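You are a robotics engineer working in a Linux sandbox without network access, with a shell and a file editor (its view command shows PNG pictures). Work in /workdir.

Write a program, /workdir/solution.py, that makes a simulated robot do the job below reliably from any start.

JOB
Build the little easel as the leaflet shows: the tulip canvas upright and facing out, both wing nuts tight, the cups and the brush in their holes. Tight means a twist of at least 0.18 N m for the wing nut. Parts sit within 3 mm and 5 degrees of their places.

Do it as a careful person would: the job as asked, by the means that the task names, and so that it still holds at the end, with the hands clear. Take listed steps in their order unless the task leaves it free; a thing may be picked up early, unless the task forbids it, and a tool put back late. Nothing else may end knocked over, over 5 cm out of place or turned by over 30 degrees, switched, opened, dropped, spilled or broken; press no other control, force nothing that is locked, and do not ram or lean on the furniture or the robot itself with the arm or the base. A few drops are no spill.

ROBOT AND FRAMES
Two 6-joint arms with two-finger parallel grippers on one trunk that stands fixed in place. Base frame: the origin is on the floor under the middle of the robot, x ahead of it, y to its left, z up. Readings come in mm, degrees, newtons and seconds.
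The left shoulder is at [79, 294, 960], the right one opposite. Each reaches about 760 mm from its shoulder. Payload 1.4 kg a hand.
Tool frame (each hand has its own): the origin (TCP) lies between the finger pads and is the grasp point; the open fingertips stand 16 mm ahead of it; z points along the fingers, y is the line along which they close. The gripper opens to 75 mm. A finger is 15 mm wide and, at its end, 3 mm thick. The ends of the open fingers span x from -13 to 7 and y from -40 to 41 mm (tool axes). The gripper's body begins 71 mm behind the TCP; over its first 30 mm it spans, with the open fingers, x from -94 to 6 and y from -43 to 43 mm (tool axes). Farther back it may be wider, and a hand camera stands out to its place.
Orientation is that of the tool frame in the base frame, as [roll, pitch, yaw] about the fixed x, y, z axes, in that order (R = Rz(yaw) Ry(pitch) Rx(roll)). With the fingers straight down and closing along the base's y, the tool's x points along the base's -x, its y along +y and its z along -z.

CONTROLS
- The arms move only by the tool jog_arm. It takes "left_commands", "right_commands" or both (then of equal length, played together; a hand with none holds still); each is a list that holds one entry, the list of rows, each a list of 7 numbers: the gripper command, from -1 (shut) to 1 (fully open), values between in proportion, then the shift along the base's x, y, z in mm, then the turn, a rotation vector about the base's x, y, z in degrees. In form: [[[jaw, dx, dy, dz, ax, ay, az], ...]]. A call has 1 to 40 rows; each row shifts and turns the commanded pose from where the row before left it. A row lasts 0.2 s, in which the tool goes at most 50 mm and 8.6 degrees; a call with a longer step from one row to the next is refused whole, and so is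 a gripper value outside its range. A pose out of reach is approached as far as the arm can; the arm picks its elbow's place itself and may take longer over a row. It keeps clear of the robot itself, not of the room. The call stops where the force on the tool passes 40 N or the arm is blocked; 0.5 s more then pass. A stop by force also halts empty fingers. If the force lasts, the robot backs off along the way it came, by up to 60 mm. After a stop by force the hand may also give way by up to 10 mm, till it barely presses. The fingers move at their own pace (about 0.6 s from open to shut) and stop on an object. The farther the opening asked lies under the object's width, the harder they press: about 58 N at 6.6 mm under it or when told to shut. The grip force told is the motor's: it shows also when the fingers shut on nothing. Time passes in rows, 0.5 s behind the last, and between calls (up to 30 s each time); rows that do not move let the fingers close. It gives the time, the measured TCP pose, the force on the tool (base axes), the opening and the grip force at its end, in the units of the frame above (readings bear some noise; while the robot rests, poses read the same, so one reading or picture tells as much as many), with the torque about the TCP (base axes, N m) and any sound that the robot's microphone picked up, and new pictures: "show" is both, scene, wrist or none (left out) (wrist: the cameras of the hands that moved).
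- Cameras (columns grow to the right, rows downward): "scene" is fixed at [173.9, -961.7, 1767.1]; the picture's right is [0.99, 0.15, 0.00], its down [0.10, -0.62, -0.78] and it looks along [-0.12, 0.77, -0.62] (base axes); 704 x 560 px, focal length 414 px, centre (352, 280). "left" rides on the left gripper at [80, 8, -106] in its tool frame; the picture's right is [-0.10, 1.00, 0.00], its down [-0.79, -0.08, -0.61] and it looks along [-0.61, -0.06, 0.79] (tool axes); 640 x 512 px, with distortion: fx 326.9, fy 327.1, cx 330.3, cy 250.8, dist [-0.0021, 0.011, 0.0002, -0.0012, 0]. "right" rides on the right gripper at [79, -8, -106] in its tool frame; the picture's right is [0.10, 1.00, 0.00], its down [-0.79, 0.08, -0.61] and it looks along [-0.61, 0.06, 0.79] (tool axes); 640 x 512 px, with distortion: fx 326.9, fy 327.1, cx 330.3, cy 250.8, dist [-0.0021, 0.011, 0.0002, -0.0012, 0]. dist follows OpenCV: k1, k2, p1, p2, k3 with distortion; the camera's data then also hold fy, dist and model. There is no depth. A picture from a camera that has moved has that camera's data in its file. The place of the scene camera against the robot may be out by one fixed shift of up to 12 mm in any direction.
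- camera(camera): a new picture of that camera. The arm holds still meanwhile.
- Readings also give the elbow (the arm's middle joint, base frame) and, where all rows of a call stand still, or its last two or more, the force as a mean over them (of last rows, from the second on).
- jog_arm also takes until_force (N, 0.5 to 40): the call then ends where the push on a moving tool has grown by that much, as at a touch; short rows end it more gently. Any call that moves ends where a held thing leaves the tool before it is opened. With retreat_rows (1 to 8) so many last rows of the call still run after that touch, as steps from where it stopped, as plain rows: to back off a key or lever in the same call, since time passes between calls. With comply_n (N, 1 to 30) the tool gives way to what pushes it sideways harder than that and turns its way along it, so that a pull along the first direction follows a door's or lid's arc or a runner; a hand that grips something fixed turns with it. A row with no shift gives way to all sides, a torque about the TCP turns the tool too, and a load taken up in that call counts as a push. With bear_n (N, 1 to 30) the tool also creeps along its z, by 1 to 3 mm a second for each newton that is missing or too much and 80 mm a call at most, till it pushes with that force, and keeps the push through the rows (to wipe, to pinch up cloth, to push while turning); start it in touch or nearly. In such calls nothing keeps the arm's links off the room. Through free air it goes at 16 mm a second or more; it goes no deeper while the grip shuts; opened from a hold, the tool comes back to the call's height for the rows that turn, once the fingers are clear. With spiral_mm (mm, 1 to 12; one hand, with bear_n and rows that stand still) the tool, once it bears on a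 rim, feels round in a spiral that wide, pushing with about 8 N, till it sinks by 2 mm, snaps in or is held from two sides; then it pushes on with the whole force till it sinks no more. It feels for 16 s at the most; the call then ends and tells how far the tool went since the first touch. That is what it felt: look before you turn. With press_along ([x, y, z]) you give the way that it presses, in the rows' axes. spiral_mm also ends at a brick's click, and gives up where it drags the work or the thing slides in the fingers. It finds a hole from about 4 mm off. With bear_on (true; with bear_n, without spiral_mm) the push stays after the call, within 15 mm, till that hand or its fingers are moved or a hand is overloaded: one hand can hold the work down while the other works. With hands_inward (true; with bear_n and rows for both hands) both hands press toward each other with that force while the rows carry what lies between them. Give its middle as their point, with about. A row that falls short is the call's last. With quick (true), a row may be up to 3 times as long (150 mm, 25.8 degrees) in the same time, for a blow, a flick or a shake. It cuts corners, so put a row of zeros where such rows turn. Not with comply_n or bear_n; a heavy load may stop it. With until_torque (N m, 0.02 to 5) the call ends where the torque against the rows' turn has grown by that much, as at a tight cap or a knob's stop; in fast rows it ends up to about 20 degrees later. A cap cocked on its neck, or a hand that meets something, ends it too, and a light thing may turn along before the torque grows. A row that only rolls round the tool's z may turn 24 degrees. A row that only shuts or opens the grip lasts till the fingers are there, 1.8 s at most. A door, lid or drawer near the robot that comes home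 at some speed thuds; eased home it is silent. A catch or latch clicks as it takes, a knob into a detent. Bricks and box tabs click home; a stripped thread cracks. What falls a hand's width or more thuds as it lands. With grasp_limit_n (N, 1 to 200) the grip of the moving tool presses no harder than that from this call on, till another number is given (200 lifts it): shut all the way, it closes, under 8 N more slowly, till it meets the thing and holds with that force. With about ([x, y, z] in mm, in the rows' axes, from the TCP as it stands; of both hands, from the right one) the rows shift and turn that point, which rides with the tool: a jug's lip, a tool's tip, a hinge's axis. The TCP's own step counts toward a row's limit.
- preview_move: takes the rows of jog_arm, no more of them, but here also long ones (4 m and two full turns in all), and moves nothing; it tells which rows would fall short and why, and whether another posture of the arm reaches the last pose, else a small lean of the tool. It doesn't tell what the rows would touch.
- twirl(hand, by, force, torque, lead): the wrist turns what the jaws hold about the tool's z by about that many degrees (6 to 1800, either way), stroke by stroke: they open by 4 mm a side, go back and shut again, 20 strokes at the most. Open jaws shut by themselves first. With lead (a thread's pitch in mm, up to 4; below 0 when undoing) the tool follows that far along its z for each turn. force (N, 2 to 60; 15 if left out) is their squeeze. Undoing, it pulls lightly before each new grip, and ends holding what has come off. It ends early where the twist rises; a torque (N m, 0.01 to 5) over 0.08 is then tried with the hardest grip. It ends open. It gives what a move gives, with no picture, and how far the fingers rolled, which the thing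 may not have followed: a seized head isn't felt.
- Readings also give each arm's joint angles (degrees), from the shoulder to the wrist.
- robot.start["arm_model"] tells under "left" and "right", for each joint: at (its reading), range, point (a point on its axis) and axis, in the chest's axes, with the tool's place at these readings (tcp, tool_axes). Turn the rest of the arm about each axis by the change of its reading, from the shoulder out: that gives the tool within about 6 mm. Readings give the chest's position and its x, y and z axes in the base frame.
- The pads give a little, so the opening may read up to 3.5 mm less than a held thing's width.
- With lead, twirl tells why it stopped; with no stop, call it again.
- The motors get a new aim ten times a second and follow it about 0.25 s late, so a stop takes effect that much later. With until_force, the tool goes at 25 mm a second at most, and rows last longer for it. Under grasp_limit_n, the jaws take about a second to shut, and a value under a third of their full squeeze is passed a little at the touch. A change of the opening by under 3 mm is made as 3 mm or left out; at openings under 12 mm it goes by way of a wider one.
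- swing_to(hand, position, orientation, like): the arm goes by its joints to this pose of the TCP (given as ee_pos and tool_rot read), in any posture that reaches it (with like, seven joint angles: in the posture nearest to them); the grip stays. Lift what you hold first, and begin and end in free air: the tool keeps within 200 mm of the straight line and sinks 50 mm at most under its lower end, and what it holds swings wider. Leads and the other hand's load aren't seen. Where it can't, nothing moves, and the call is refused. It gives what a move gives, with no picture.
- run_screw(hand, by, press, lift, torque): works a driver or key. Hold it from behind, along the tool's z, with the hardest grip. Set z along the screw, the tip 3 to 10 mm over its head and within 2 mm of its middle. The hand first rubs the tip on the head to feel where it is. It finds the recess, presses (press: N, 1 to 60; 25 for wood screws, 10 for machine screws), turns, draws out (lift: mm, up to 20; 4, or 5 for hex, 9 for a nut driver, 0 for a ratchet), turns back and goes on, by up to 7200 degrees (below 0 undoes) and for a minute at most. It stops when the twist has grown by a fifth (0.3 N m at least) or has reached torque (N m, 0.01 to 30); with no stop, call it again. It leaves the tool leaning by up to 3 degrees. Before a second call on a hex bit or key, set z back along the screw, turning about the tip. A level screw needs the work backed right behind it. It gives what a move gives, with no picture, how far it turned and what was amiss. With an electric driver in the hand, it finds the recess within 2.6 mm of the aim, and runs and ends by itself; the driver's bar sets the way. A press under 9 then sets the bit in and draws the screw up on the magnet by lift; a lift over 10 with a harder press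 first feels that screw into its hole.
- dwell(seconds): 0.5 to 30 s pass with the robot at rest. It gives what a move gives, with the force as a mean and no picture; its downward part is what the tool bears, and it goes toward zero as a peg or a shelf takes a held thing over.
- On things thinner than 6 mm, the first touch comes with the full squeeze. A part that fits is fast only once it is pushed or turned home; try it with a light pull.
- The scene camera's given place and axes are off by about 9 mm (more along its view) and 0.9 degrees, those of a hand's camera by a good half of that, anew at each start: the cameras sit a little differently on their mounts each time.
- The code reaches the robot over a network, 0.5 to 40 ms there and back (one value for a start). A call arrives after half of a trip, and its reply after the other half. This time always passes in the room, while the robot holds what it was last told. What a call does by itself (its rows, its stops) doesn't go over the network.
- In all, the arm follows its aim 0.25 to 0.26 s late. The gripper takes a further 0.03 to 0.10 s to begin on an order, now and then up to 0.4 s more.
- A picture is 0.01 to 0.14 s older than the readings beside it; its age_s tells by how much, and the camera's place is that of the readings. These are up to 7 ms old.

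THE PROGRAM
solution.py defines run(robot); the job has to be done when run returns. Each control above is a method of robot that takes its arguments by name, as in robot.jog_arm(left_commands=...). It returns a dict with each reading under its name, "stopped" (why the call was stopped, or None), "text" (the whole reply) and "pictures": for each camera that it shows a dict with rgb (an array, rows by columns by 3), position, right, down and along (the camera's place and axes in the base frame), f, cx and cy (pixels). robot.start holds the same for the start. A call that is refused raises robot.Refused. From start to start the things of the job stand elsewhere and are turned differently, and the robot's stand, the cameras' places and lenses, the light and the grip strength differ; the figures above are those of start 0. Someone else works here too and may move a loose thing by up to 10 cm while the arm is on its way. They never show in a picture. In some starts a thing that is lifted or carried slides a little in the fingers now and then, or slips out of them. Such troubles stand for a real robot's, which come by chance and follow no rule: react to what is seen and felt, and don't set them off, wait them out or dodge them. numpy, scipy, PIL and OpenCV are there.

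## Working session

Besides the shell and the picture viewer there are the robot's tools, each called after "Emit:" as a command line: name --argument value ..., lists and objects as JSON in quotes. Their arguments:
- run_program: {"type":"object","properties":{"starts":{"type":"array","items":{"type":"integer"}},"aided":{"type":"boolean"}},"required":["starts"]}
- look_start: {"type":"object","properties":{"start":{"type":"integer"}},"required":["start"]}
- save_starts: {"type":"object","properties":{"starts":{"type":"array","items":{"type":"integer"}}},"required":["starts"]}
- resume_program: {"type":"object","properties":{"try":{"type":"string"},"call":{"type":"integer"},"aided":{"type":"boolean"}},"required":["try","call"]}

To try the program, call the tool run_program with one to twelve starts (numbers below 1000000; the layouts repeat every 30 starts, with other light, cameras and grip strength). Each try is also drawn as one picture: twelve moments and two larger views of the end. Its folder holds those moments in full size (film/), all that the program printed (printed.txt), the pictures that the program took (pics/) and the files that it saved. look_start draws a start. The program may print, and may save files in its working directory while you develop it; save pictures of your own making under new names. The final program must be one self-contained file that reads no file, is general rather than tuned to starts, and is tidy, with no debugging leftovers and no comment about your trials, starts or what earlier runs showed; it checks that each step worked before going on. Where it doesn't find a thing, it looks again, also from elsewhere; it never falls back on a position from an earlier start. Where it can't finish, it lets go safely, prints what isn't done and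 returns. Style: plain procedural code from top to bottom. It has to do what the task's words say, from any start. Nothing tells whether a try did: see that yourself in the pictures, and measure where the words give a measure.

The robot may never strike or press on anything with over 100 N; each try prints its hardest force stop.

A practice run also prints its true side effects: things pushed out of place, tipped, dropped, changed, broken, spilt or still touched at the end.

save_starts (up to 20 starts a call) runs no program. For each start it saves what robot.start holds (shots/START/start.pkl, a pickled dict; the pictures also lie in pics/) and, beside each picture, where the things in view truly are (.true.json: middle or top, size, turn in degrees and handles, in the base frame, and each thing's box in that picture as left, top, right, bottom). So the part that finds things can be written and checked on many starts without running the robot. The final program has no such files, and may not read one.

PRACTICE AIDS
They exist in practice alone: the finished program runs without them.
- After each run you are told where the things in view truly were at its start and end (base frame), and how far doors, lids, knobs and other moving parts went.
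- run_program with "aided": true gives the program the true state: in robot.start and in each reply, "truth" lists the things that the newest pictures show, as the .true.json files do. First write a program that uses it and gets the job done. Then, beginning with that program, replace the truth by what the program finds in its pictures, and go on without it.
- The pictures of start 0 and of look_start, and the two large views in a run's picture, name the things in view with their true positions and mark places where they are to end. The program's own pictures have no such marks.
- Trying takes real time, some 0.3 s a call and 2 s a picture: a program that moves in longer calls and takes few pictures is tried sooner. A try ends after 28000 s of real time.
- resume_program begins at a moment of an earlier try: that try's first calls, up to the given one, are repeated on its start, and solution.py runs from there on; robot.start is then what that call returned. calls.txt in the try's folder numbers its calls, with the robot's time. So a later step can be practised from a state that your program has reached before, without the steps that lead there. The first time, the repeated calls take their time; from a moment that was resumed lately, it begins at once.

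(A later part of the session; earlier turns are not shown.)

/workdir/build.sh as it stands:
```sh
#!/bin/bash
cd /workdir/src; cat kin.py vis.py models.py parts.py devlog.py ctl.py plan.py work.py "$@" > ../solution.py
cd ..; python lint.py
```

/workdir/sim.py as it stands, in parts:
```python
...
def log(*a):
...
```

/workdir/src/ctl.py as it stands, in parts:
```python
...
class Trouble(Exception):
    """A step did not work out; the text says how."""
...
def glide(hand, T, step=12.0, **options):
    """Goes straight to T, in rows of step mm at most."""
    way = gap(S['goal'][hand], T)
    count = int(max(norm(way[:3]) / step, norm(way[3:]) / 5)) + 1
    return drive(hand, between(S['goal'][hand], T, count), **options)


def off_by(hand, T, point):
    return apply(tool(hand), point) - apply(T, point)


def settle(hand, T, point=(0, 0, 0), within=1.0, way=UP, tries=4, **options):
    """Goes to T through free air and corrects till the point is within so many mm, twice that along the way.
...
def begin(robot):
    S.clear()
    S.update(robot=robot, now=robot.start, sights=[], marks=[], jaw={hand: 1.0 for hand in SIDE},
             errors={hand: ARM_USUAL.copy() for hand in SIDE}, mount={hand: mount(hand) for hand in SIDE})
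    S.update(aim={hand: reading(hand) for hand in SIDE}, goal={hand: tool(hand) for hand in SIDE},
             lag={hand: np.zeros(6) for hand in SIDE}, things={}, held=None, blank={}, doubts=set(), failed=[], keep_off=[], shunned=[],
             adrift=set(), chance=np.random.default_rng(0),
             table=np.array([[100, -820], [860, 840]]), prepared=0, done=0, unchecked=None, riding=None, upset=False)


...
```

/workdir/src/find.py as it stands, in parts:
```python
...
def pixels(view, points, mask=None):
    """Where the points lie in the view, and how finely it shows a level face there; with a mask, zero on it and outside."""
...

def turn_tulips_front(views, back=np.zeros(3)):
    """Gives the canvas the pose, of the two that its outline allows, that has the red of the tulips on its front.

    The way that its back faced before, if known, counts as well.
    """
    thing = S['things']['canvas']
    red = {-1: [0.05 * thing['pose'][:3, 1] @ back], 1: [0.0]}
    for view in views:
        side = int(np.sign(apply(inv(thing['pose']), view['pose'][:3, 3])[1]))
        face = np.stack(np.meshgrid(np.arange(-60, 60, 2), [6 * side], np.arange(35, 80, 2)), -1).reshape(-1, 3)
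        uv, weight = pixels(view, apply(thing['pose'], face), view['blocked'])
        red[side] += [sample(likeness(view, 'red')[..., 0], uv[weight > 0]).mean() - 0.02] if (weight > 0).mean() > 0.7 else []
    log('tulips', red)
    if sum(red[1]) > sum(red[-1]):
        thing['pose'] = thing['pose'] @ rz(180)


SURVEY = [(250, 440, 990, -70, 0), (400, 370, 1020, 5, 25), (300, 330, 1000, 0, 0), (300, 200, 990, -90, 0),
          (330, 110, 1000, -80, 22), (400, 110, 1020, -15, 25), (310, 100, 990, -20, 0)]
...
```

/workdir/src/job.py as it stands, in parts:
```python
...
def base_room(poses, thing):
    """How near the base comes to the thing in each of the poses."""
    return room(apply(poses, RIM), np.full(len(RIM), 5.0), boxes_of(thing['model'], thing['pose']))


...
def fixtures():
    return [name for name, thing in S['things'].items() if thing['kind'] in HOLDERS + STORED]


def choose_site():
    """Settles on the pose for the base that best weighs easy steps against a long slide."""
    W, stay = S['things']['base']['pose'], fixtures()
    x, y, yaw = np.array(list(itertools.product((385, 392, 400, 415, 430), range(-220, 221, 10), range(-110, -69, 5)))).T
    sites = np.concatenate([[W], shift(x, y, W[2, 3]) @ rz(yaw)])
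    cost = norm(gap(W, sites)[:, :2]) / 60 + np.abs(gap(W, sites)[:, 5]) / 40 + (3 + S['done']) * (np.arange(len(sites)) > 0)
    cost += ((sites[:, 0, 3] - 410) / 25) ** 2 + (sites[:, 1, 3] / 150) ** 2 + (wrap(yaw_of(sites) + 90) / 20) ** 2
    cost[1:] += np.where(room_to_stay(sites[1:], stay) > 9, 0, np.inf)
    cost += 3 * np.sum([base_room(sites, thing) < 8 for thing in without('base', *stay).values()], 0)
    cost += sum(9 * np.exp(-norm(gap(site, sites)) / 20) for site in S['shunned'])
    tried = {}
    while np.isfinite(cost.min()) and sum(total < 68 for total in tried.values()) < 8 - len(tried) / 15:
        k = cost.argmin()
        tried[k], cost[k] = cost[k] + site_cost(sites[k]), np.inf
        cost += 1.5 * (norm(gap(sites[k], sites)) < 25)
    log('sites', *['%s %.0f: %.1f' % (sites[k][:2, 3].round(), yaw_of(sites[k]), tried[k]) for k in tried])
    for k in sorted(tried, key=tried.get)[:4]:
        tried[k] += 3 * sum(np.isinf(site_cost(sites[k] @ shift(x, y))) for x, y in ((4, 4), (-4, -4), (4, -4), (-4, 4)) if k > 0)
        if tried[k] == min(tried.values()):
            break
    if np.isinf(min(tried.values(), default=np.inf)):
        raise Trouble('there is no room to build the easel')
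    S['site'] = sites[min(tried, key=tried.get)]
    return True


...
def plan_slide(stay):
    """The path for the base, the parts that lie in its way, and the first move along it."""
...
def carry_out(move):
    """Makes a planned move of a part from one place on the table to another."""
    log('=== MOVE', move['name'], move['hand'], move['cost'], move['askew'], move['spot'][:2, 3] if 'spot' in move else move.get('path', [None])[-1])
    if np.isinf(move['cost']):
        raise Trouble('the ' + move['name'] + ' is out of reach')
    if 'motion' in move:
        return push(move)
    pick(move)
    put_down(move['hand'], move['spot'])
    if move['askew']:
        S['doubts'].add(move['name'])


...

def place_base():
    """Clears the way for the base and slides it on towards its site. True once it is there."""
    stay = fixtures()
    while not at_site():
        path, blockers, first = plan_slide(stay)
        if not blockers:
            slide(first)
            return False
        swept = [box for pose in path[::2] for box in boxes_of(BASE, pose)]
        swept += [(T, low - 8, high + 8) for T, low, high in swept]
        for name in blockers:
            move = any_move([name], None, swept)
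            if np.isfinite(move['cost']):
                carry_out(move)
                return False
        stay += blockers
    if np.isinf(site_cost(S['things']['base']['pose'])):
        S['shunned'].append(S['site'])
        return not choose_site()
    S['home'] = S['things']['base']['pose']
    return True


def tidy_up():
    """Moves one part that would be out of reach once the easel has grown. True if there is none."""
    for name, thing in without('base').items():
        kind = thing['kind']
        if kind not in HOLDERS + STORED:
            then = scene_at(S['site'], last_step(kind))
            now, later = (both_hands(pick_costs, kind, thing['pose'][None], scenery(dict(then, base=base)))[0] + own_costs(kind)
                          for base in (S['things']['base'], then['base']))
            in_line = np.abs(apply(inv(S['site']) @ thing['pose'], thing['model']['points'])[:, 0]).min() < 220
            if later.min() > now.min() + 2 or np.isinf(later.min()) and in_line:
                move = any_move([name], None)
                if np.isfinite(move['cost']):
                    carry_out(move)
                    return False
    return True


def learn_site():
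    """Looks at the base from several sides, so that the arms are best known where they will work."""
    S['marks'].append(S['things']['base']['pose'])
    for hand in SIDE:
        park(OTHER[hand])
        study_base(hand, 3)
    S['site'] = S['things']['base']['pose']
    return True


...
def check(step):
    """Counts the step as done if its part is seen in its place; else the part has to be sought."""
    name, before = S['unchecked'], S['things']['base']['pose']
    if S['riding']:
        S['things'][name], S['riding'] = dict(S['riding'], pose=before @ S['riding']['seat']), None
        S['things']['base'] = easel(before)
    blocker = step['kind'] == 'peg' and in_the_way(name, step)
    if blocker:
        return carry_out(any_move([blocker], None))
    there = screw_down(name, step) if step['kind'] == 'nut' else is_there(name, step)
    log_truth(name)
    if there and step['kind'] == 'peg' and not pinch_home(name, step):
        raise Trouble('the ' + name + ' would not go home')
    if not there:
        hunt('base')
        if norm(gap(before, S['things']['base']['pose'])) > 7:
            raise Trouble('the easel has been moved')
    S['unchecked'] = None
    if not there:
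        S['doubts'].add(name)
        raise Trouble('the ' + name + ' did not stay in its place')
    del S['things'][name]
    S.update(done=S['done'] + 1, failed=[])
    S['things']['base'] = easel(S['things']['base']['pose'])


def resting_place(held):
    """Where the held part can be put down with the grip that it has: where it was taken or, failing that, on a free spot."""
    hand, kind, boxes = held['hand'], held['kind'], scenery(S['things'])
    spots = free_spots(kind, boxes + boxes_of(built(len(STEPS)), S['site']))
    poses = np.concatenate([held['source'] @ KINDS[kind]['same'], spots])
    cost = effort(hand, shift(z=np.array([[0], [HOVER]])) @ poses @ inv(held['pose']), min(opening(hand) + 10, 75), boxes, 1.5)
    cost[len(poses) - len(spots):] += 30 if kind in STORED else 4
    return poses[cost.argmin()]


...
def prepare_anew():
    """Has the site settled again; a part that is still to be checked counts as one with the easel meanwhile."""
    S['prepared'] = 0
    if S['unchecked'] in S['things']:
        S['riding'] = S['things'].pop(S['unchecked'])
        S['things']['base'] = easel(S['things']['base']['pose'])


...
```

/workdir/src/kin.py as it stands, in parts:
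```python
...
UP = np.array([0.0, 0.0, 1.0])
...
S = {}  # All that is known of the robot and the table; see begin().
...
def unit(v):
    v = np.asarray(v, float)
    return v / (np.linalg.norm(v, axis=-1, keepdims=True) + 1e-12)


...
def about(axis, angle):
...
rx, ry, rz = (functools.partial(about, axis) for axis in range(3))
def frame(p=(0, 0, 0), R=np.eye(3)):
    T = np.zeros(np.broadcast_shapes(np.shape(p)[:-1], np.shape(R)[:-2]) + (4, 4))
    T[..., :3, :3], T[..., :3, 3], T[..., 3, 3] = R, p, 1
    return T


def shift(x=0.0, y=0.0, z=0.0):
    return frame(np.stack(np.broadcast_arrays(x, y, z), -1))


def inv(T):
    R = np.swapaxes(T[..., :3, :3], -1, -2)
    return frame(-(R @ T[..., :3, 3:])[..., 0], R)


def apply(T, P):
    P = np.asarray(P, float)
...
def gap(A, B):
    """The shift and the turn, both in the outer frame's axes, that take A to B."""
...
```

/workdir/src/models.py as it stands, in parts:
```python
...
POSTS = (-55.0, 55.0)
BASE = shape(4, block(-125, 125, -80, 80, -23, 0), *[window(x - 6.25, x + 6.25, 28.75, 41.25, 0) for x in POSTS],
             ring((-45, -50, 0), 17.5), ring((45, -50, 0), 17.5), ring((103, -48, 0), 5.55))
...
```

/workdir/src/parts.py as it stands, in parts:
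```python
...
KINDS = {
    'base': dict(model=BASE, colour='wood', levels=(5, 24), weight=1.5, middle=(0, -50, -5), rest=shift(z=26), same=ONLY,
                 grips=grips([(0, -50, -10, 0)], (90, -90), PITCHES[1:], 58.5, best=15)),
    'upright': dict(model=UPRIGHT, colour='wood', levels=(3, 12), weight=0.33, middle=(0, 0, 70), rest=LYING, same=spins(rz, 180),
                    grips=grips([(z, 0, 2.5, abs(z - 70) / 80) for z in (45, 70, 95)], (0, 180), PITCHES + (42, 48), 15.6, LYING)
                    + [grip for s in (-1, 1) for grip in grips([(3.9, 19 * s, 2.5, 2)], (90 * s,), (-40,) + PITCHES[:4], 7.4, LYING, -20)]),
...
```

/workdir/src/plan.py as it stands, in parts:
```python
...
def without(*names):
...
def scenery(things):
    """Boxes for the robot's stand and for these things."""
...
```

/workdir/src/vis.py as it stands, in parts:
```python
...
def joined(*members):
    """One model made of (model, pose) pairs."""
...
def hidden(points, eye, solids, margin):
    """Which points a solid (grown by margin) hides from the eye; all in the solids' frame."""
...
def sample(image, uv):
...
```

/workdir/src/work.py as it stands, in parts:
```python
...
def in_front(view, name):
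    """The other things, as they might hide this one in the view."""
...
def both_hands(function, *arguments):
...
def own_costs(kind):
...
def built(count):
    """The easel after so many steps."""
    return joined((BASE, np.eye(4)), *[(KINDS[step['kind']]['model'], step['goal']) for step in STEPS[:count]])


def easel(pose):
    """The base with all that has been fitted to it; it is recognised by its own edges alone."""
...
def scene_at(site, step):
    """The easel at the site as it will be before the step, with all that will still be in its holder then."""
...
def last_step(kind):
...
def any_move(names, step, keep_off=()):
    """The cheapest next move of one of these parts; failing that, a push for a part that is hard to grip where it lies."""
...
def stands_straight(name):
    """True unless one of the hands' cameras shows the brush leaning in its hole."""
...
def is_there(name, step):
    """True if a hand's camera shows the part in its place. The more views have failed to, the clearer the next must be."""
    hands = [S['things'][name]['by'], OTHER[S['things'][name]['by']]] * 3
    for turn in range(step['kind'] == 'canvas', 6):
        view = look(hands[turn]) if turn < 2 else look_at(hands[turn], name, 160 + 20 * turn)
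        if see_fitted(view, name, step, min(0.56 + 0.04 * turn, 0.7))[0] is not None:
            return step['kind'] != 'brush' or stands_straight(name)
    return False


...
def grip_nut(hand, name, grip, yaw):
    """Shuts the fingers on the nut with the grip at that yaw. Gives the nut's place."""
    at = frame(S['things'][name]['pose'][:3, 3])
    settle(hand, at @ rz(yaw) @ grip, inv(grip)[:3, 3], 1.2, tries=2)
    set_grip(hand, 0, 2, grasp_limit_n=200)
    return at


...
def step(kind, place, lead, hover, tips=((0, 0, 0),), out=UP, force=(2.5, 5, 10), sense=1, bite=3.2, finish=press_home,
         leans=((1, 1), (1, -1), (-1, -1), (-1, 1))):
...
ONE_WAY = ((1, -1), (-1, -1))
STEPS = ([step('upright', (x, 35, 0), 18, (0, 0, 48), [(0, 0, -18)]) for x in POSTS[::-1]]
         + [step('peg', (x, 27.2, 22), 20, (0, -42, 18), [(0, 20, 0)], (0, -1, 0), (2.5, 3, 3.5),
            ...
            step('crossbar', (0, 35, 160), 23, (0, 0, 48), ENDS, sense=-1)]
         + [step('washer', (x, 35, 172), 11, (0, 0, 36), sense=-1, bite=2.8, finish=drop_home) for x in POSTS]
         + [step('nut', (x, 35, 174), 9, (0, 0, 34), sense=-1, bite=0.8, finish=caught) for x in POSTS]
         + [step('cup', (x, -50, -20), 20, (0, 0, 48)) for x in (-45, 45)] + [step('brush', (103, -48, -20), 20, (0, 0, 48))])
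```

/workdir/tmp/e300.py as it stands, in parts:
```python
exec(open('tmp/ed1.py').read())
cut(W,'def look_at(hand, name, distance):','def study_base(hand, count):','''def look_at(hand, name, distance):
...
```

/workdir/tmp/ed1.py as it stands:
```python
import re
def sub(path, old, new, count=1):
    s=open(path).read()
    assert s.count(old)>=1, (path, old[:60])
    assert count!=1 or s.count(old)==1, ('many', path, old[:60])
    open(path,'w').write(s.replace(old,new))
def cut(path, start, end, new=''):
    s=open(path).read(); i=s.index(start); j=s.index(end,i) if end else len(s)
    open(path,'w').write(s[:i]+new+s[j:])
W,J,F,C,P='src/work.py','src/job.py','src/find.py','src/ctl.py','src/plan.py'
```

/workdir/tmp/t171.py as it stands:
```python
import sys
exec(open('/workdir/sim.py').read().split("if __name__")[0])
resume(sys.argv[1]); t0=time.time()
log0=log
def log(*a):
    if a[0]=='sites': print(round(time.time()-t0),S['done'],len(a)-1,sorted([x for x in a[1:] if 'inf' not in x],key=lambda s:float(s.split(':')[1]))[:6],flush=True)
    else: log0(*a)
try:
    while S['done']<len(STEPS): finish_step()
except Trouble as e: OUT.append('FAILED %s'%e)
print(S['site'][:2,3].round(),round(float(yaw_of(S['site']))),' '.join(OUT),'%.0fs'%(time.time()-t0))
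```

```bash
cd /workdir && export OMP_NUM_THREADS=1 && cat > tmp/e301.py <<'E'
exec(open('tmp/ed1.py').read())
cut(F,'def turn_tulips_front(views','SURVEY = [','''def facing(view):
    """Over 0 if the view bears out the way that the canvas faces, with red tulips on its front and a plain back; 0 if no face shows."""
    pose = S['things']['canvas']['pose']
    C = inv(view['pose']) @ pose
    square = unit(inv(C)[:3, 3] - 55 * UP)[1]
    face = np.stack(np.meshgrid(np.arange(-62, 63, 2), [6 * np.sign(square)], np.arange(34, 81, 2)), -1).reshape(-1, 3)
    uv, weight = pixels(view, apply(pose, face), view['blocked'])
    for model, D in in_front(view, 'canvas'):
        weight *= ~hidden(apply(inv(D) @ C, face), inv(D)[:3, 3], model['solids'], 1)
    if (weight > 0).mean() < 0.6 or abs(square) < 0.3:
        return 0
    level = np.log(sample(cv2.GaussianBlur(np.float32(view['rgb']), (0, 0), 0.7), uv[weight > 0]) + 3)
    red = level[:, 0] - level[:, 1]
    log('tulips', square, (weight > 0).mean(), (red > np.median(red) + 0.35).mean())
    return -square * np.sign((red > np.median(red) + 0.35).mean() - 0.04)


def turn_tulips_front(views, back=np.zeros(3)):
    """Gives the canvas the pose, of the two that its outline allows, that has the tulips on its front.

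    The way that its back faced before, if known, counts as well.
    """
    thing = S['things']['canvas']
    if sum(facing(view) for view in views) + 0.35 * thing['pose'][:3, 1] @ back < 0:
        thing['pose'] = thing['pose'] @ rz(180)


''')
sub(W,'''            return step['kind'] != 'brush' or stands_straight(name)
''','''            return stands_straight(name) if name == 'brush' else name != 'canvas' or facing(view) >= 0
''')
sub(W,'''    """Shuts the fingers on the nut with the grip at that yaw. Gives the nut's place."""
    at = frame(S['things'][name]['pose'][:3, 3])
    settle(hand, at @ rz(yaw) @ grip, inv(grip)[:3, 3], 1.2, tries=2)
''','''    """Shuts the fingers on the nut with the grip at that yaw, high enough to clear the washer. Gives the place to turn about."""
    at = frame(S['things'][name]['pose'][:3, 3] + 1.5 * UP)
    settle(hand, at @ rz(yaw) @ grip, inv(grip)[:3, 3], 1.2, tries=2)
    if off_by(hand, S['goal'][hand], inv(grip)[:3, 3])[2] < -1.5:
        glide(hand, shift(z=2) @ S['goal'][hand])
''')
# the second washer is checked once more
sub(W,'''    """The easel after so many steps."""
    return joined((BASE, np.eye(4)), *[(KINDS[step['kind']]['model'], step['goal']) for step in STEPS[:count]])
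''','''    """The easel after so many steps, less a part that is to be checked once more then."""
    steps = {id(step): step for step in STEPS[:count] if not any(step is due for due in STEPS[count:count + 1])}
    return joined((BASE, np.eye(4)), *[(KINDS[step['kind']]['model'], step['goal']) for step in steps.values()])
''')
sub(W,'''         + [step('washer', (x, 35, 172), 11, (0, 0, 36), sense=-1, bite=2.8, finish=drop_home) for x in POSTS]
         + [step('nut', (x, 35, 174), 9, (0, 0, 34), sense=-1, bite=0.8, finish=caught) for x in POSTS]
''','''         + WASHERS + [NUTS[0], WASHERS[1], NUTS[1]]
''')
sub(W,'''STEPS = ([step('upright',''','''WASHERS = [step('washer', (x, 35, 172), 11, (0, 0, 36), sense=-1, bite=2.8, finish=drop_home) for x in POSTS]
NUTS = [step('nut', (x, 35, 174), 9, (0, 0, 34), sense=-1, bite=0.8, finish=caught) for x in POSTS]
# The second washer lies loose while the first nut is turned, so it is checked once more after that.
STEPS = ([step('upright',''')
sub(J,'''    del S['things'][name]
    S.update(done=S['done'] + 1, failed=[])
    S['things']['base'] = easel(S['things']['base']['pose'])
''','''    S['fitted'][id(step)] = name, S['things'].pop(name)
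    S.update(done=S['done'] + 1, failed=[])
    S['things']['base'] = easel(S['things']['base']['pose'])
    for due in STEPS[S['done']:][:1]:
        if id(due) in S['fitted']:
            S['unchecked'], thing = S['fitted'][id(due)]
            S['things'][S['unchecked']] = dict(thing, pose=S['things']['base']['pose'] @ thing['seat'])
''')
sub(C,"adrift=set(), chance","adrift=set(), fitted={}, chance")
E
python tmp/e301.py; grep -n "STEPS" src/*.py | grep -v "^src/t\|^src/dev" | cut -c1-170; cat src/devlog.py; sed -n 1,200p sim.py
```

```text
src/job.py:34:    total, steps = 0, sorted(STEPS[S['done']:], key=lambda step: step['kind'] != 'peg')
src/job.py:36:        total += min(step_cost(site, step), 40 if step is last_step('peg') and step is not STEPS[S['done']] else np.inf)
src/job.py:293:    for due in STEPS[S['done']:][:1]:
src/job.py:302:    spots = free_spots(kind, boxes + boxes_of(built(len(STEPS)), S['site']))
src/job.py:325:        draw_out(STEPS[S['done']])
src/job.py:367:        check(STEPS[S['done']])
src/job.py:369:        build(STEPS[S['done']])
src/job.py:392:        while S['done'] < len(STEPS):
src/job.py:396:        print('Stopped because', trouble, '- still to be fitted:', ', '.join(step['kind'] for step in STEPS[S['done']:]))
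src/work.py:228:    steps = {id(step): step for step in STEPS[:count] if not any(step is due for due in STEPS[count:count + 1])}
src/work.py:239:    count = [other is step for other in STEPS].index(True)
src/work.py:240:    gone = [other['kind'] for other in STEPS[:count + 1]]
src/work.py:246:    return [step for step in STEPS if step['kind'] in kind][-1]
src/work.py:280:    later = boxes + boxes_of(built(len(STEPS)), S['site'])
src/work.py:281:    pegs_due = any(other['kind'] == 'peg' for other in STEPS[S['done']:])
src/work.py:1160:STEPS = ([step('upright', (x, 35, 0), 18, (0, 0, 48), [(0, 0, -18)]) for x in POSTS[::-1]]
import pickle, time, os
np.set_printoptions(precision=2,suppress=True,linewidth=220)
D={'n':0,'v':0,'log':None,'calls':[],'t0':time.process_time()}
def log(*a):
    if D['log'] is None: D['log']=open('log.txt','w')
    print(f"[{D['n']}]",*[round(float(x),2) if isinstance(x,(float,np.floating)) else x for x in a],file=D['log']); D['log'].flush()
def log_call(hand,part,options):
    D['n']+=1; r=S['now']
    with open('calls.pk','ab') as f: pickle.dump(dict(n=D['n'],hand=hand,aims=part[[0,-2,-1]],rows=len(part)-1,options=options,jaw=S['jaw'][hand],now={k:v for k,v in r.items() if k!='pictures'}),f)
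    if r['stopped'] or 'reach' in r['text']: log('!!',hand,r['stopped'],[l for l in r['text'].split('\n') if 'reach' in l])
def log_view(view,reply):
    D['n']+=1; view['n']=D['n']
    d={k:v for k,v in view.items() if k not in ('rgb','gx','gy','blocked')}; d['mount']=S['mount'][view['hand']]; d['truth']=D['truth']=reply.get('truth')
    with open('views.pk','ab') as f: pickle.dump(d,f)
def truth(name,hand=None):
    r=S['robot'].camera(camera=hand or 'scene'); D['n']+=1
    return [t for t in r.get('truth',[]) if t['name']==name]
def log_fit(view,name,model,result,others,delta):
    log('  fit',name,'n',result['count'],'sup',result['support'],delta)
    pts=contour(view,model,result['C'],others)[0]
    with open('fits.pk','ab') as f: pickle.dump(dict(n=view['n'],name=name,uv=project(view,apply(result['C'],pts)),C=result['C'],support=result['support']),f)
def checkpoint(**extra):
    with open('state_%d.pk'%D['n'],'wb') as f: pickle.dump(({k:v for k,v in S.items() if k not in('robot','now','views')},{k:v for k,v in S['now'].items() if k!='pictures'},extra),f)
def restore(robot,path):
    s,now,extra=pickle.load(open(path,'rb')); S.clear(); S['pressing']=None; S.update(s); S['robot']=robot; S['now']=now; D['n']=int(path.split('_')[-1][:-3]); return extra
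def log_truth(name=None):
    kinds={'base':'base','upright':'upright','peg':'peg','ledge':'canvas ledge','canvas':'tulip','clamp':'clamp','crossbar':'crossbar','washer':'washer','nut':'nut','cup':'cup','brush':'brush'}
    tr=D.get('truth') or []; b=[t for t in tr if t['name']=='easel base']
    if b: D['base']=shift(*b[0]['centre'])@shift(z=13)@rz(b[0]['yaw'])
    if 'base' not in D: return
    for t in tr:
        if name is None or kinds[name.split()[0]] in t['name']:
            p=apply(inv(D['base']),t['centre'])
            if abs(p[0])<130 and abs(p[1])<85: log('  TRUTH',t['name'],p,'yaw',wrap(t['yaw']-yaw_of(D['base'])),'tilt',t['tilt'],t['foot_top_z'])
def restore_at(robot,run,n):
    import glob
    d=glob.glob('/workdir/runs/'+run+'*')[0]; k=max(k for k in [int(f.split('_')[-1][:-3]) for f in glob.glob(d+'/state_*.pk')] if k<=n); extra=restore(robot,d+'/state_%d.pk'%k); D['n']=n
    with open(d+'/calls.pk','rb') as f:
        while f.peek(1):
            c=pickle.load(f)
            if k<c['n']<=n: S['now']=c['now']; h=c['hand']; S['aim'][h]=c['aims'][-1]; S['jaw'][h]=c['jaw']; S['goal'][h]=tool(h)
    return extra
def log_end():
    log('END',S['done'],S['now']['time'],time.process_time()-D['t0']); print('calls',D['n'],'cpu',round(time.process_time()-D['t0']))
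def log_swing(hand): D['n']+=1
# offline planning test: python sim.py 0,1,2 [v]
exec(open('/workdir/fake.py').read())
def layout(k):
    now={'time':0}
    for h in SIDE:
        P=posture(h,250,480,1000,30,10); now.update({h+'_ee_pos':P[:3,3],h+'_tool_rot':Rotation.from_matrix(P[:3,:3]).as_euler('xyz',degrees=True),h+'_opening':75,h+'_gripper_force':0})
    begin(Fake(now)); S['things'],S['table']=pickle.load(open(f'layouts/{k}.pk','rb'))
    v=pickle.load(open('tmp/cal_35.pk','rb'))[2][-1]
    for h in SIDE: S['blank'][h]=dict({k:v[k] for k in ('fx','fy','cx','cy','dist')},hand=h); S['blank'][h]['blocked']=np.zeros((512,640),np.uint8); S['blank'][h]['blocked']=cover(S['blank'][h],gripper(75),inv(S['mount'][h]),3)
def follow_base(*a): return True
def is_there(name,step): return step['kind']!='brush' or stands_straight(name)
def see_fitted(view,name,step):
    t=S['things'][name]; t['looks']=t.get('looks',0)+1
    return frame(step['out']*(14 if t['looks']==1 else 0))@step['goal'],S['things']['base']['pose']
def study_base(*a): pass
def screw_down(name,step):
    c=both_hands(wrench_costs,step,without(name))[0]; OUT.append('wrench%.0f/%.0f'%tuple(c)); assert np.isfinite(c.min()); return True
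def hunt(name): S['doubts'].discard(name)
def line_up(step,hands): return True
def watch(*a): return []
OUT=[]
insert0=insert
def insert(step,goal,hands):
    try: insert0(step,goal,hands)
    except Trouble as e:
        if 'did not go in' not in str(e): raise
        glide(S['held']['hand'],way_in(step,goal,{'peg':14,'nut':5}.get(step['kind'],0)))
def log(*a):
    if VERB[0] and a[0] not in('  settle','gripped','lifted'): print(round(time.time()-t0),*[round(float(x),2) if isinstance(x,(float,np.floating)) else x for x in a],flush=True)
    if a[0]=='=== MOVE': OUT.append('mv(%s %s %.0f%s)'%(a[1],a[2][0],a[3],' a%d'%a[4] if a[4] else ' DRAG%s'%a[5][:2].round() if a[5] is not None and len(a[5])==3 else ''))
    if a[0]=='=== FIT': OUT.append('%s%s%.0f'%(a[1][:3],a[2][0].upper(),a[3]))
    if a[0]=='TROUBLE':
        OUT.append('[%s%s]'%(a[1],a[2]))
        if sum(o[0]=='[' for o in OUT)>2: raise a[1]
    if a[0]=='pinch': OUT.append('pinch%.0f/%.0f'%tuple(a[1]))
    if a[0]=='slid': OUT.append('slide')
def plot(extra=()):
    im=np.full((400,700,3),255,np.uint8)
    def px(P): return np.int32(np.c_[350-P[:,1]/2,440-P[:,0]/2])
    for n,t in list(S['things'].items())+list(extra):
        for b in t['model']['solids'][:(1 if n=='leaflet' else 99)]: cv2.polylines(im,[cv2.convexHull(px(apply(t['pose'],b['corners'])))],True,(0,0,0) if n else (0,0,255),1)
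        if n=='base':
            for c,a,r in BASE['rings']: cv2.circle(im,tuple(px(apply(t['pose'],[c]))[0].tolist()),int(r/2),(255,0,0),1)
        cv2.putText(im,n,tuple(px(t['pose'][None,:3,3])[0].tolist()),0,.35,(0,120,0))
    cv2.rectangle(im,(350-218,440-82),(350+218,400),(128,128,128),-1)
    for x in range(200,801,100): cv2.putText(im,str(x),(0,440-x//2),0,.3,(0,0,0))
    for y in range(-600,601,100): cv2.putText(im,str(y),(340-y//2,10),0,.3,(0,0,0))
    return im
if __name__=='__main__':
  VERB[0]=len(sys.argv)>2
  for k in map(int,sys.argv[1].split(',')):
    layout(k); t0=time.time(); OUT.clear()
    try:
        while S['done']<len(STEPS):
            if any(t["kind"]==STEPS[S['done']]['kind'] for t in S['things'].values()): finish_step()
            else: S['done']+=1; S['things']['base']=easel(S['things']['base']['pose']); OUT.append('-')
    except Trouble as e: pickle.dump({k:v for k,v in S.items() if k!='robot'},open(f'tmp/fail{k}.pk','wb')); OUT.append('FAILED %s'%e)
    print(k,'site' in S and (S['site'][:2,3].round(),round(float(yaw_of(S['site'])))),' '.join(OUT),'%.0fs'%(time.time()-t0),flush=True)
```

```bash
cd /workdir && export OMP_NUM_THREADS=1 && cat > tmp/e302.py <<'E'
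exec(open('tmp/ed1.py').read())
sub(W,'''    """The easel after so many steps, less a part that is to be checked once more then."""
    steps = {id(step): step for step in STEPS[:count] if not any(step is due for due in STEPS[count:count + 1])}
    return joined((BASE, np.eye(4)), *[(KINDS[step['kind']]['model'], step['goal']) for step in steps.values()])
''','''    """The easel after so many steps, less a part that is then to be checked again."""
    steps = [step for k, step in enumerate(STEPS[:count]) if not any(later['goal'] is step['goal'] for later in STEPS[k + 1:count + 1])]
    return joined((BASE, np.eye(4)), *[(KINDS[step['kind']]['model'], step['goal']) for step in steps])


def steps_left():
    return [step for k, step in enumerate(STEPS[S['done']:]) if k == 0 or 'again' not in step]
''')
sub(W,"[NUTS[0], WASHERS[1], NUTS[1]]","[NUTS[0], dict(WASHERS[1], again=True), NUTS[1]]")
sub(W,"so it is checked once more after that.","so it is checked again after that.")
sub(W,"for other in STEPS[S['done']:])","for other in steps_left())")
sub(J,"sorted(STEPS[S['done']:], key","sorted(steps_left(), key")
sub(J,"', '.join(step['kind'] for step in STEPS[S['done']:])","', '.join(step['kind'] for step in steps_left())")
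cut(J,"    S['fitted'][id(step)] = name","def resting_place(held):","""    S['fitted'][step['kind']] = name, S['things'].pop(name)
    S.update(done=S['done'] + 1, failed=[])
    S['things']['base'] = easel(S['things']['base']['pose'])
    if any('again' in due for due in steps_left()):
        S['unchecked'], thing = S['fitted'][STEPS[S['done']]['kind']]
        S['things'][S['unchecked']] = dict(thing, pose=S['things']['base']['pose'] @ thing['seat'])


""")
# parts that the base would hem in
cut(J,"def tidy_up():","def learn_site():",'''def tidy_up():
    """Moves one part that would be out of reach once the easel has grown. True if there is none."""
    for name in filter(gets_hemmed_in, without('base', *fixtures())):
        move = any_move([name], None)
        if np.isfinite(move['cost']):
            carry_out(move)
            return False
    return True


''')
sub(J,'''def place_base():
''','''def gets_hemmed_in(name):
    """True if the part will be harder to take, where it lies, once the easel has grown at its site or a little nearer."""
    thing = S['things'][name]
    kind, then = thing['kind'], scene_at(S['site'], last_step(thing['kind']))
    nearer = dict(then['base'], pose=frame(6 * unit(gap(S['site'], thing['pose'])[:3] * [1, 1, 0])) @ S['site'])
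    now, later = ((both_hands(pick_costs, kind, thing['pose'][None], scenery(dict(then, base=base)))[0] + own_costs(kind)).min()
                  for base in (S['things']['base'], nearer))
    in_line = np.abs(apply(inv(S['site']) @ thing['pose'], thing['model']['points'])[:, 0]).min() < 220
    return later > now + 2 or np.isinf(later) and in_line


def place_base():
''')
sub(J,'''        path, blockers, first = plan_slide(stay)
        if not blockers:
''','''        path, blockers, first = plan_slide(stay)
        blockers += [name for name, thing in without('base', *stay, *blockers).items()
                     if base_room(S['site'][None], thing) < 35 and gets_hemmed_in(name)]
        if not blockers:
''')
sub(J,'''    if np.isinf(move['cost']):
        raise Trouble('the ' + move['name'] + ' is out of reach')
''','''    if np.isinf(move['cost']):
        thing = S['things'][move['name']]
        if base_room(S['things']['base']['pose'][None], thing) < 30:
            thing['hemmed in'] = True
            prepare_anew()
        raise Trouble('the ' + move['name'] + ' is out of reach')
''')
sub(J,'''    cost += 3 * np.sum([base_room(sites, thing) < 8 for thing in without('base', *stay).values()], 0)
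''','''    for thing in without('base', *stay).values():
        cost += (45 - base_room(sites, thing)).clip(0) if 'hemmed in' in thing else 3 * (base_room(sites, thing) < 8)
''')
E
python tmp/e302.py; ./build.sh find.py job.py; cat fake.py | head -60; grep -n "def room" -A16 src/plan.py
```

```text
# offline kinematic stand-in, for planner tests
import sys,os,glob,time,pickle,json
os.chdir('/workdir')
FILES=['kin','vis','models','parts','devlog','ctl','plan','find','work','job']
for f in FILES:
    if os.path.exists(f'src/{f}.py'): exec(compile(open(f'src/{f}.py').read(),f'src/{f}.py','exec'))
from tools_m import *
VERB=[0]
def log(*a):
    if VERB[0]: print(*[round(float(x),2) if isinstance(x,(float,np.floating)) else x for x in a])
def log_call(*a): D['n']+=1
def log_fit(*a): pass
def log_truth(*a): pass
def checkpoint(**k): pass
class Fake:
    class Refused(Exception): pass
    def __init__(s,now): s.now=dict(now,stopped=None,text='',left_force=0,right_force=0); s.start=s.now; s.width=0
    def jog_arm(s,**kw):
        s.now=dict(s.now)
        for h in SIDE:
            if h+'_commands' not in kw: continue
            T=S['aim'][h].copy()
            for r in kw[h+'_commands'][0]:
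                assert norm(np.array(r[1:4]))<=50 and norm(np.array(r[4:]))<=8.6,r
                T=frame(T[:3,3]+r[1:4],rot(r[4:])@T[:3,:3]); s.now['time']+=.2
            s.now[h+'_ee_pos']=T[:3,3].tolist(); s.now[h+'_tool_rot']=Rotation.from_matrix(T[:3,:3]).as_euler('xyz',degrees=True).tolist()
            s.now[h+'_opening']=max((r[0]+1)*37.5,s.width if r[0]==-1 else 0); s.now['time']+=.5
        return s.now
def look(hand):
    D['v']+=1; q=angles(hand); return dict(S['blank'][hand],hand=hand,q=q,opening=opening(hand),pose=camera_pose(hand,q),n=0)
def sight(view,name,*a,**k):
    return dict(support=1,count=200,pose=S['things'][name]['pose'],C=inv(view['pose'])@S['things'][name]['pose'])
def tinted(v): return v
grasp0=grasp
def grasp(move): S['robot'].width=move['grip']['width']-.7; return grasp0(move)
beyond0=beyond
def beyond(hand,q,*a):
    held=S['held']; S['held']=None; r=beyond0(hand,q); S['held']=held; return r
def sight_held(view,*a,**k): return dict(support=1,count=200,pose=S['held']['pose'])
def line_up(step,hands): D['v']+=len(hands); return 2
def resume(path):
    e=restore(None,path); S['robot']=Fake(S['now']); S['now']=S['robot'].now; return e

TRUE={'easel base':('base',(0,0,-13)),'easel upright':('upright',(0,0,82.5)),'ledge peg':('peg',(0,-1,0)),'canvas ledge':('ledge',(0,-10.25,13)),'tulip canvas':('canvas',(0,0,45)),
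'canvas clamp':('clamp',(0,-14.6,6)),'easel crossbar':('crossbar',(0,0,6)),'washer':('washer',(0,0,1)),'wing nut':('nut',(0,0,8)),'dipper cup':('cup',(0,0,21)),'red paintbrush':('brush',(0,0,65))}
def things_from_truth(tr):
    out={}
    for t in tr:
        if t['name'] not in TRUE: continue
        kind,c=TRUE[t['name']]; P=shift(*t['centre'])@rz(t['yaw'])@(ry(90) if kind=='upright' else np.eye(4))@inv(frame(c))
        name=kind if kind not in('upright','peg','washer','nut','cup') else kind+(' 2' if kind+' 1' in out else ' 1')
        out[name]=dict(kind=kind,model=KINDS[kind]['model'],pose=P)
    b,c=out['brush']['pose'][:3,3],out['canvas']['pose'][:3,3]
    out['rack']=dict(kind='rack',model=RACK,pose=shift(b[0],b[1],TABLE)); out['stand']=dict(kind='stand',model=STAND,pose=shift(c[0],c[1],TABLE)@rz(-90))
    out['leaflet']=dict(kind='leaflet',model=shape(10,block(-5,100,-230,230,0,80),block(40,200,-230,230,80,170),block(90,200,-230,230,170,270)),pose=shift(b[0]+105,b[1]+230,TABLE))
    S['table']=(b[0]-348,b[1]-400,b[1]+800)
    return out
SURVEY = [(400, 370, 1020, 5, 25), (300, 330, 1000, 0, 0), (300, 200, 990, -90, 0), (330, 110, 1000, -80, 22), (400, 110, 1020, -15, 25), (310, 100, 990, -20, 0)]
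68:def room(centres, radii, boxes, cap=40.0):
69-    """The least distance (at most cap) from each stack's balls to the boxes."""
70-    least = np.full(len(centres), cap)
71-    lows, highs = (centres - radii[:, None]).min(1) - cap, (centres + radii[:, None]).max(1) + cap
72-    for T, low, high in boxes:
73-        middle, half = apply(inv(T), (low + high) / 2), np.abs(T[:3, :3].T) @ (high - low) / 2
74-        near = np.nonzero(((middle + half > lows) & (middle - half < highs)).all(1))[0]
75-        if len(near):
76-            out = np.abs(apply(T, centres[near]) - (low + high) / 2) - (high - low) / 2
77-            distance = norm(np.maximum(out, 0)) + np.minimum(out.max(-1), 0) - radii
78-            least[near] = np.minimum(least[near], distance.min(1))
79-    return least
80-
81-
82-def lowest(centres, radii):
83-    """The height of each stack's lowest ball; the fingertips count as higher, since they have to come near the table."""
84-    return (centres[..., 2] - radii + np.where(radii < 4, 8, 0)).min(1)
```

```bash
cd /workdir && export OMP_NUM_THREADS=1 && sed -i "s/cost += (45 - base_room(sites, thing)).clip(0) if/cost += 40 - base_room(sites, thing) if/" src/job.py && sed -i "s/^resume(sys.argv\[1\]); t0/resume(sys.argv[1]); S.setdefault('fitted',{}); t0/" tmp/t171.py && (timeout 550 python tmp/t171.py runs/053_start309/state_271.pk > tmp/o1.txt 2>&1 &) ; timeout 550 python tmp/t171.py runs/053_start309/state_44.pk > tmp/o2.txt 2>&1; sleep 20; tail -5 tmp/o1.txt | cut -c1-700; echo; tail -5 tmp/o2.txt | cut -c1-700
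```

```text
24 3 9 ['[430. -30.] -110: 44.9', '[415. -90.] -85: 45.8', '[430. -40.] -110: 46.7', '[430. -80.] -100: 47.6', '[392. -90.] -70: 48.1', '[415. -90.] -80: 48.9']
[430. -30.] -110 mv(peg 1 l inf) [the peg 1 is out of reach] slide mv(ledge r 14) pegL5 pinchinf/4 ledR4 canL4 claL4 croR3 wasR4 wasR7 nutL2 wrench1/3 nutR4 wrench4/1 cupL2 cupR2 bruR1 72s

[415. -20.] -100 mv(cup 1 l 6) mv(peg 2 l 9) mv(peg 1 l 9) slide uprL2 uprL1 mv(clamp l 12) pegL5 pinch3/inf pegL5 pinchinf/4 mv(ledge r 8) ledR4 canL3 claR2 croR3 wasR4 wasR7 nutL2 wrench1/2 nutR4 wrench3/1 cupL2 cupR2 bruR1 72s
```

```bash
cd /workdir && export OMP_NUM_THREADS=1 && cat build.sh && ls src tmp | head -80 && wc -l src/*.py && ./build.sh find.py job.py && wc solution.py
```

```text
#!/bin/bash
cd /workdir/src; cat kin.py vis.py models.py parts.py devlog.py ctl.py plan.py work.py "$@" > ../solution.py
cd ..; python lint.py
src:
ctl.py
dev0.py
dev1.py
dev2.py
dev3.py
dev4.py
devlog.py
find.py
job.py
kin.py
models.py
parts.py
plan.py
t1.py
t2.py
t3.py
t4.py
t5.py
t6.py
t7.py
t8.py
t9.py
vis.py
work.py

tmp:
a.png
a1.png
a2.png
a3.png
aims.py
att.py
b.png
body.py
body2.py
body3.py
bound.pk
br.py
c.png
c1.py
c2.py
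c3.py
c4.py
c5.py
c6.py
c7.py
c8.py
cal.pk
cal_35.pk
cal_38.pk
cal_47.pk
cal_48.pk
cal_50.pk
cal_52.pk
cal_54.pk
cal_56.pk
cal_57.pk
cal_58.pk
col.pk
d1.py
d2.py
d3.py
e1.py
e10.py
e11.py
e2.py
e200.py
e201.py
e202.py
e203.py
e208.py
e211.py
e212.py
e3.py
e300.py
e301.py
e302.py
e4.py
e40.py
   253 src/ctl.py
    28 src/dev0.py
    29 src/dev1.py
    65 src/dev2.py
    20 src/dev3.py
     9 src/dev4.py
    45 src/devlog.py
   306 src/find.py
   412 src/job.py
   190 src/kin.py
    63 src/models.py
    64 src/parts.py
   140 src/plan.py
    20 src/t1.py
    59 src/t2.py
    24 src/t3.py
    16 src/t4.py
     7 src/t5.py
    33 src/t6.py
    53 src/t7.py
    26 src/t8.py
    28 src/t9.py
   262 src/vis.py
  1172 src/work.py
  3324 total
  2907  19434 148867 solution.py
```

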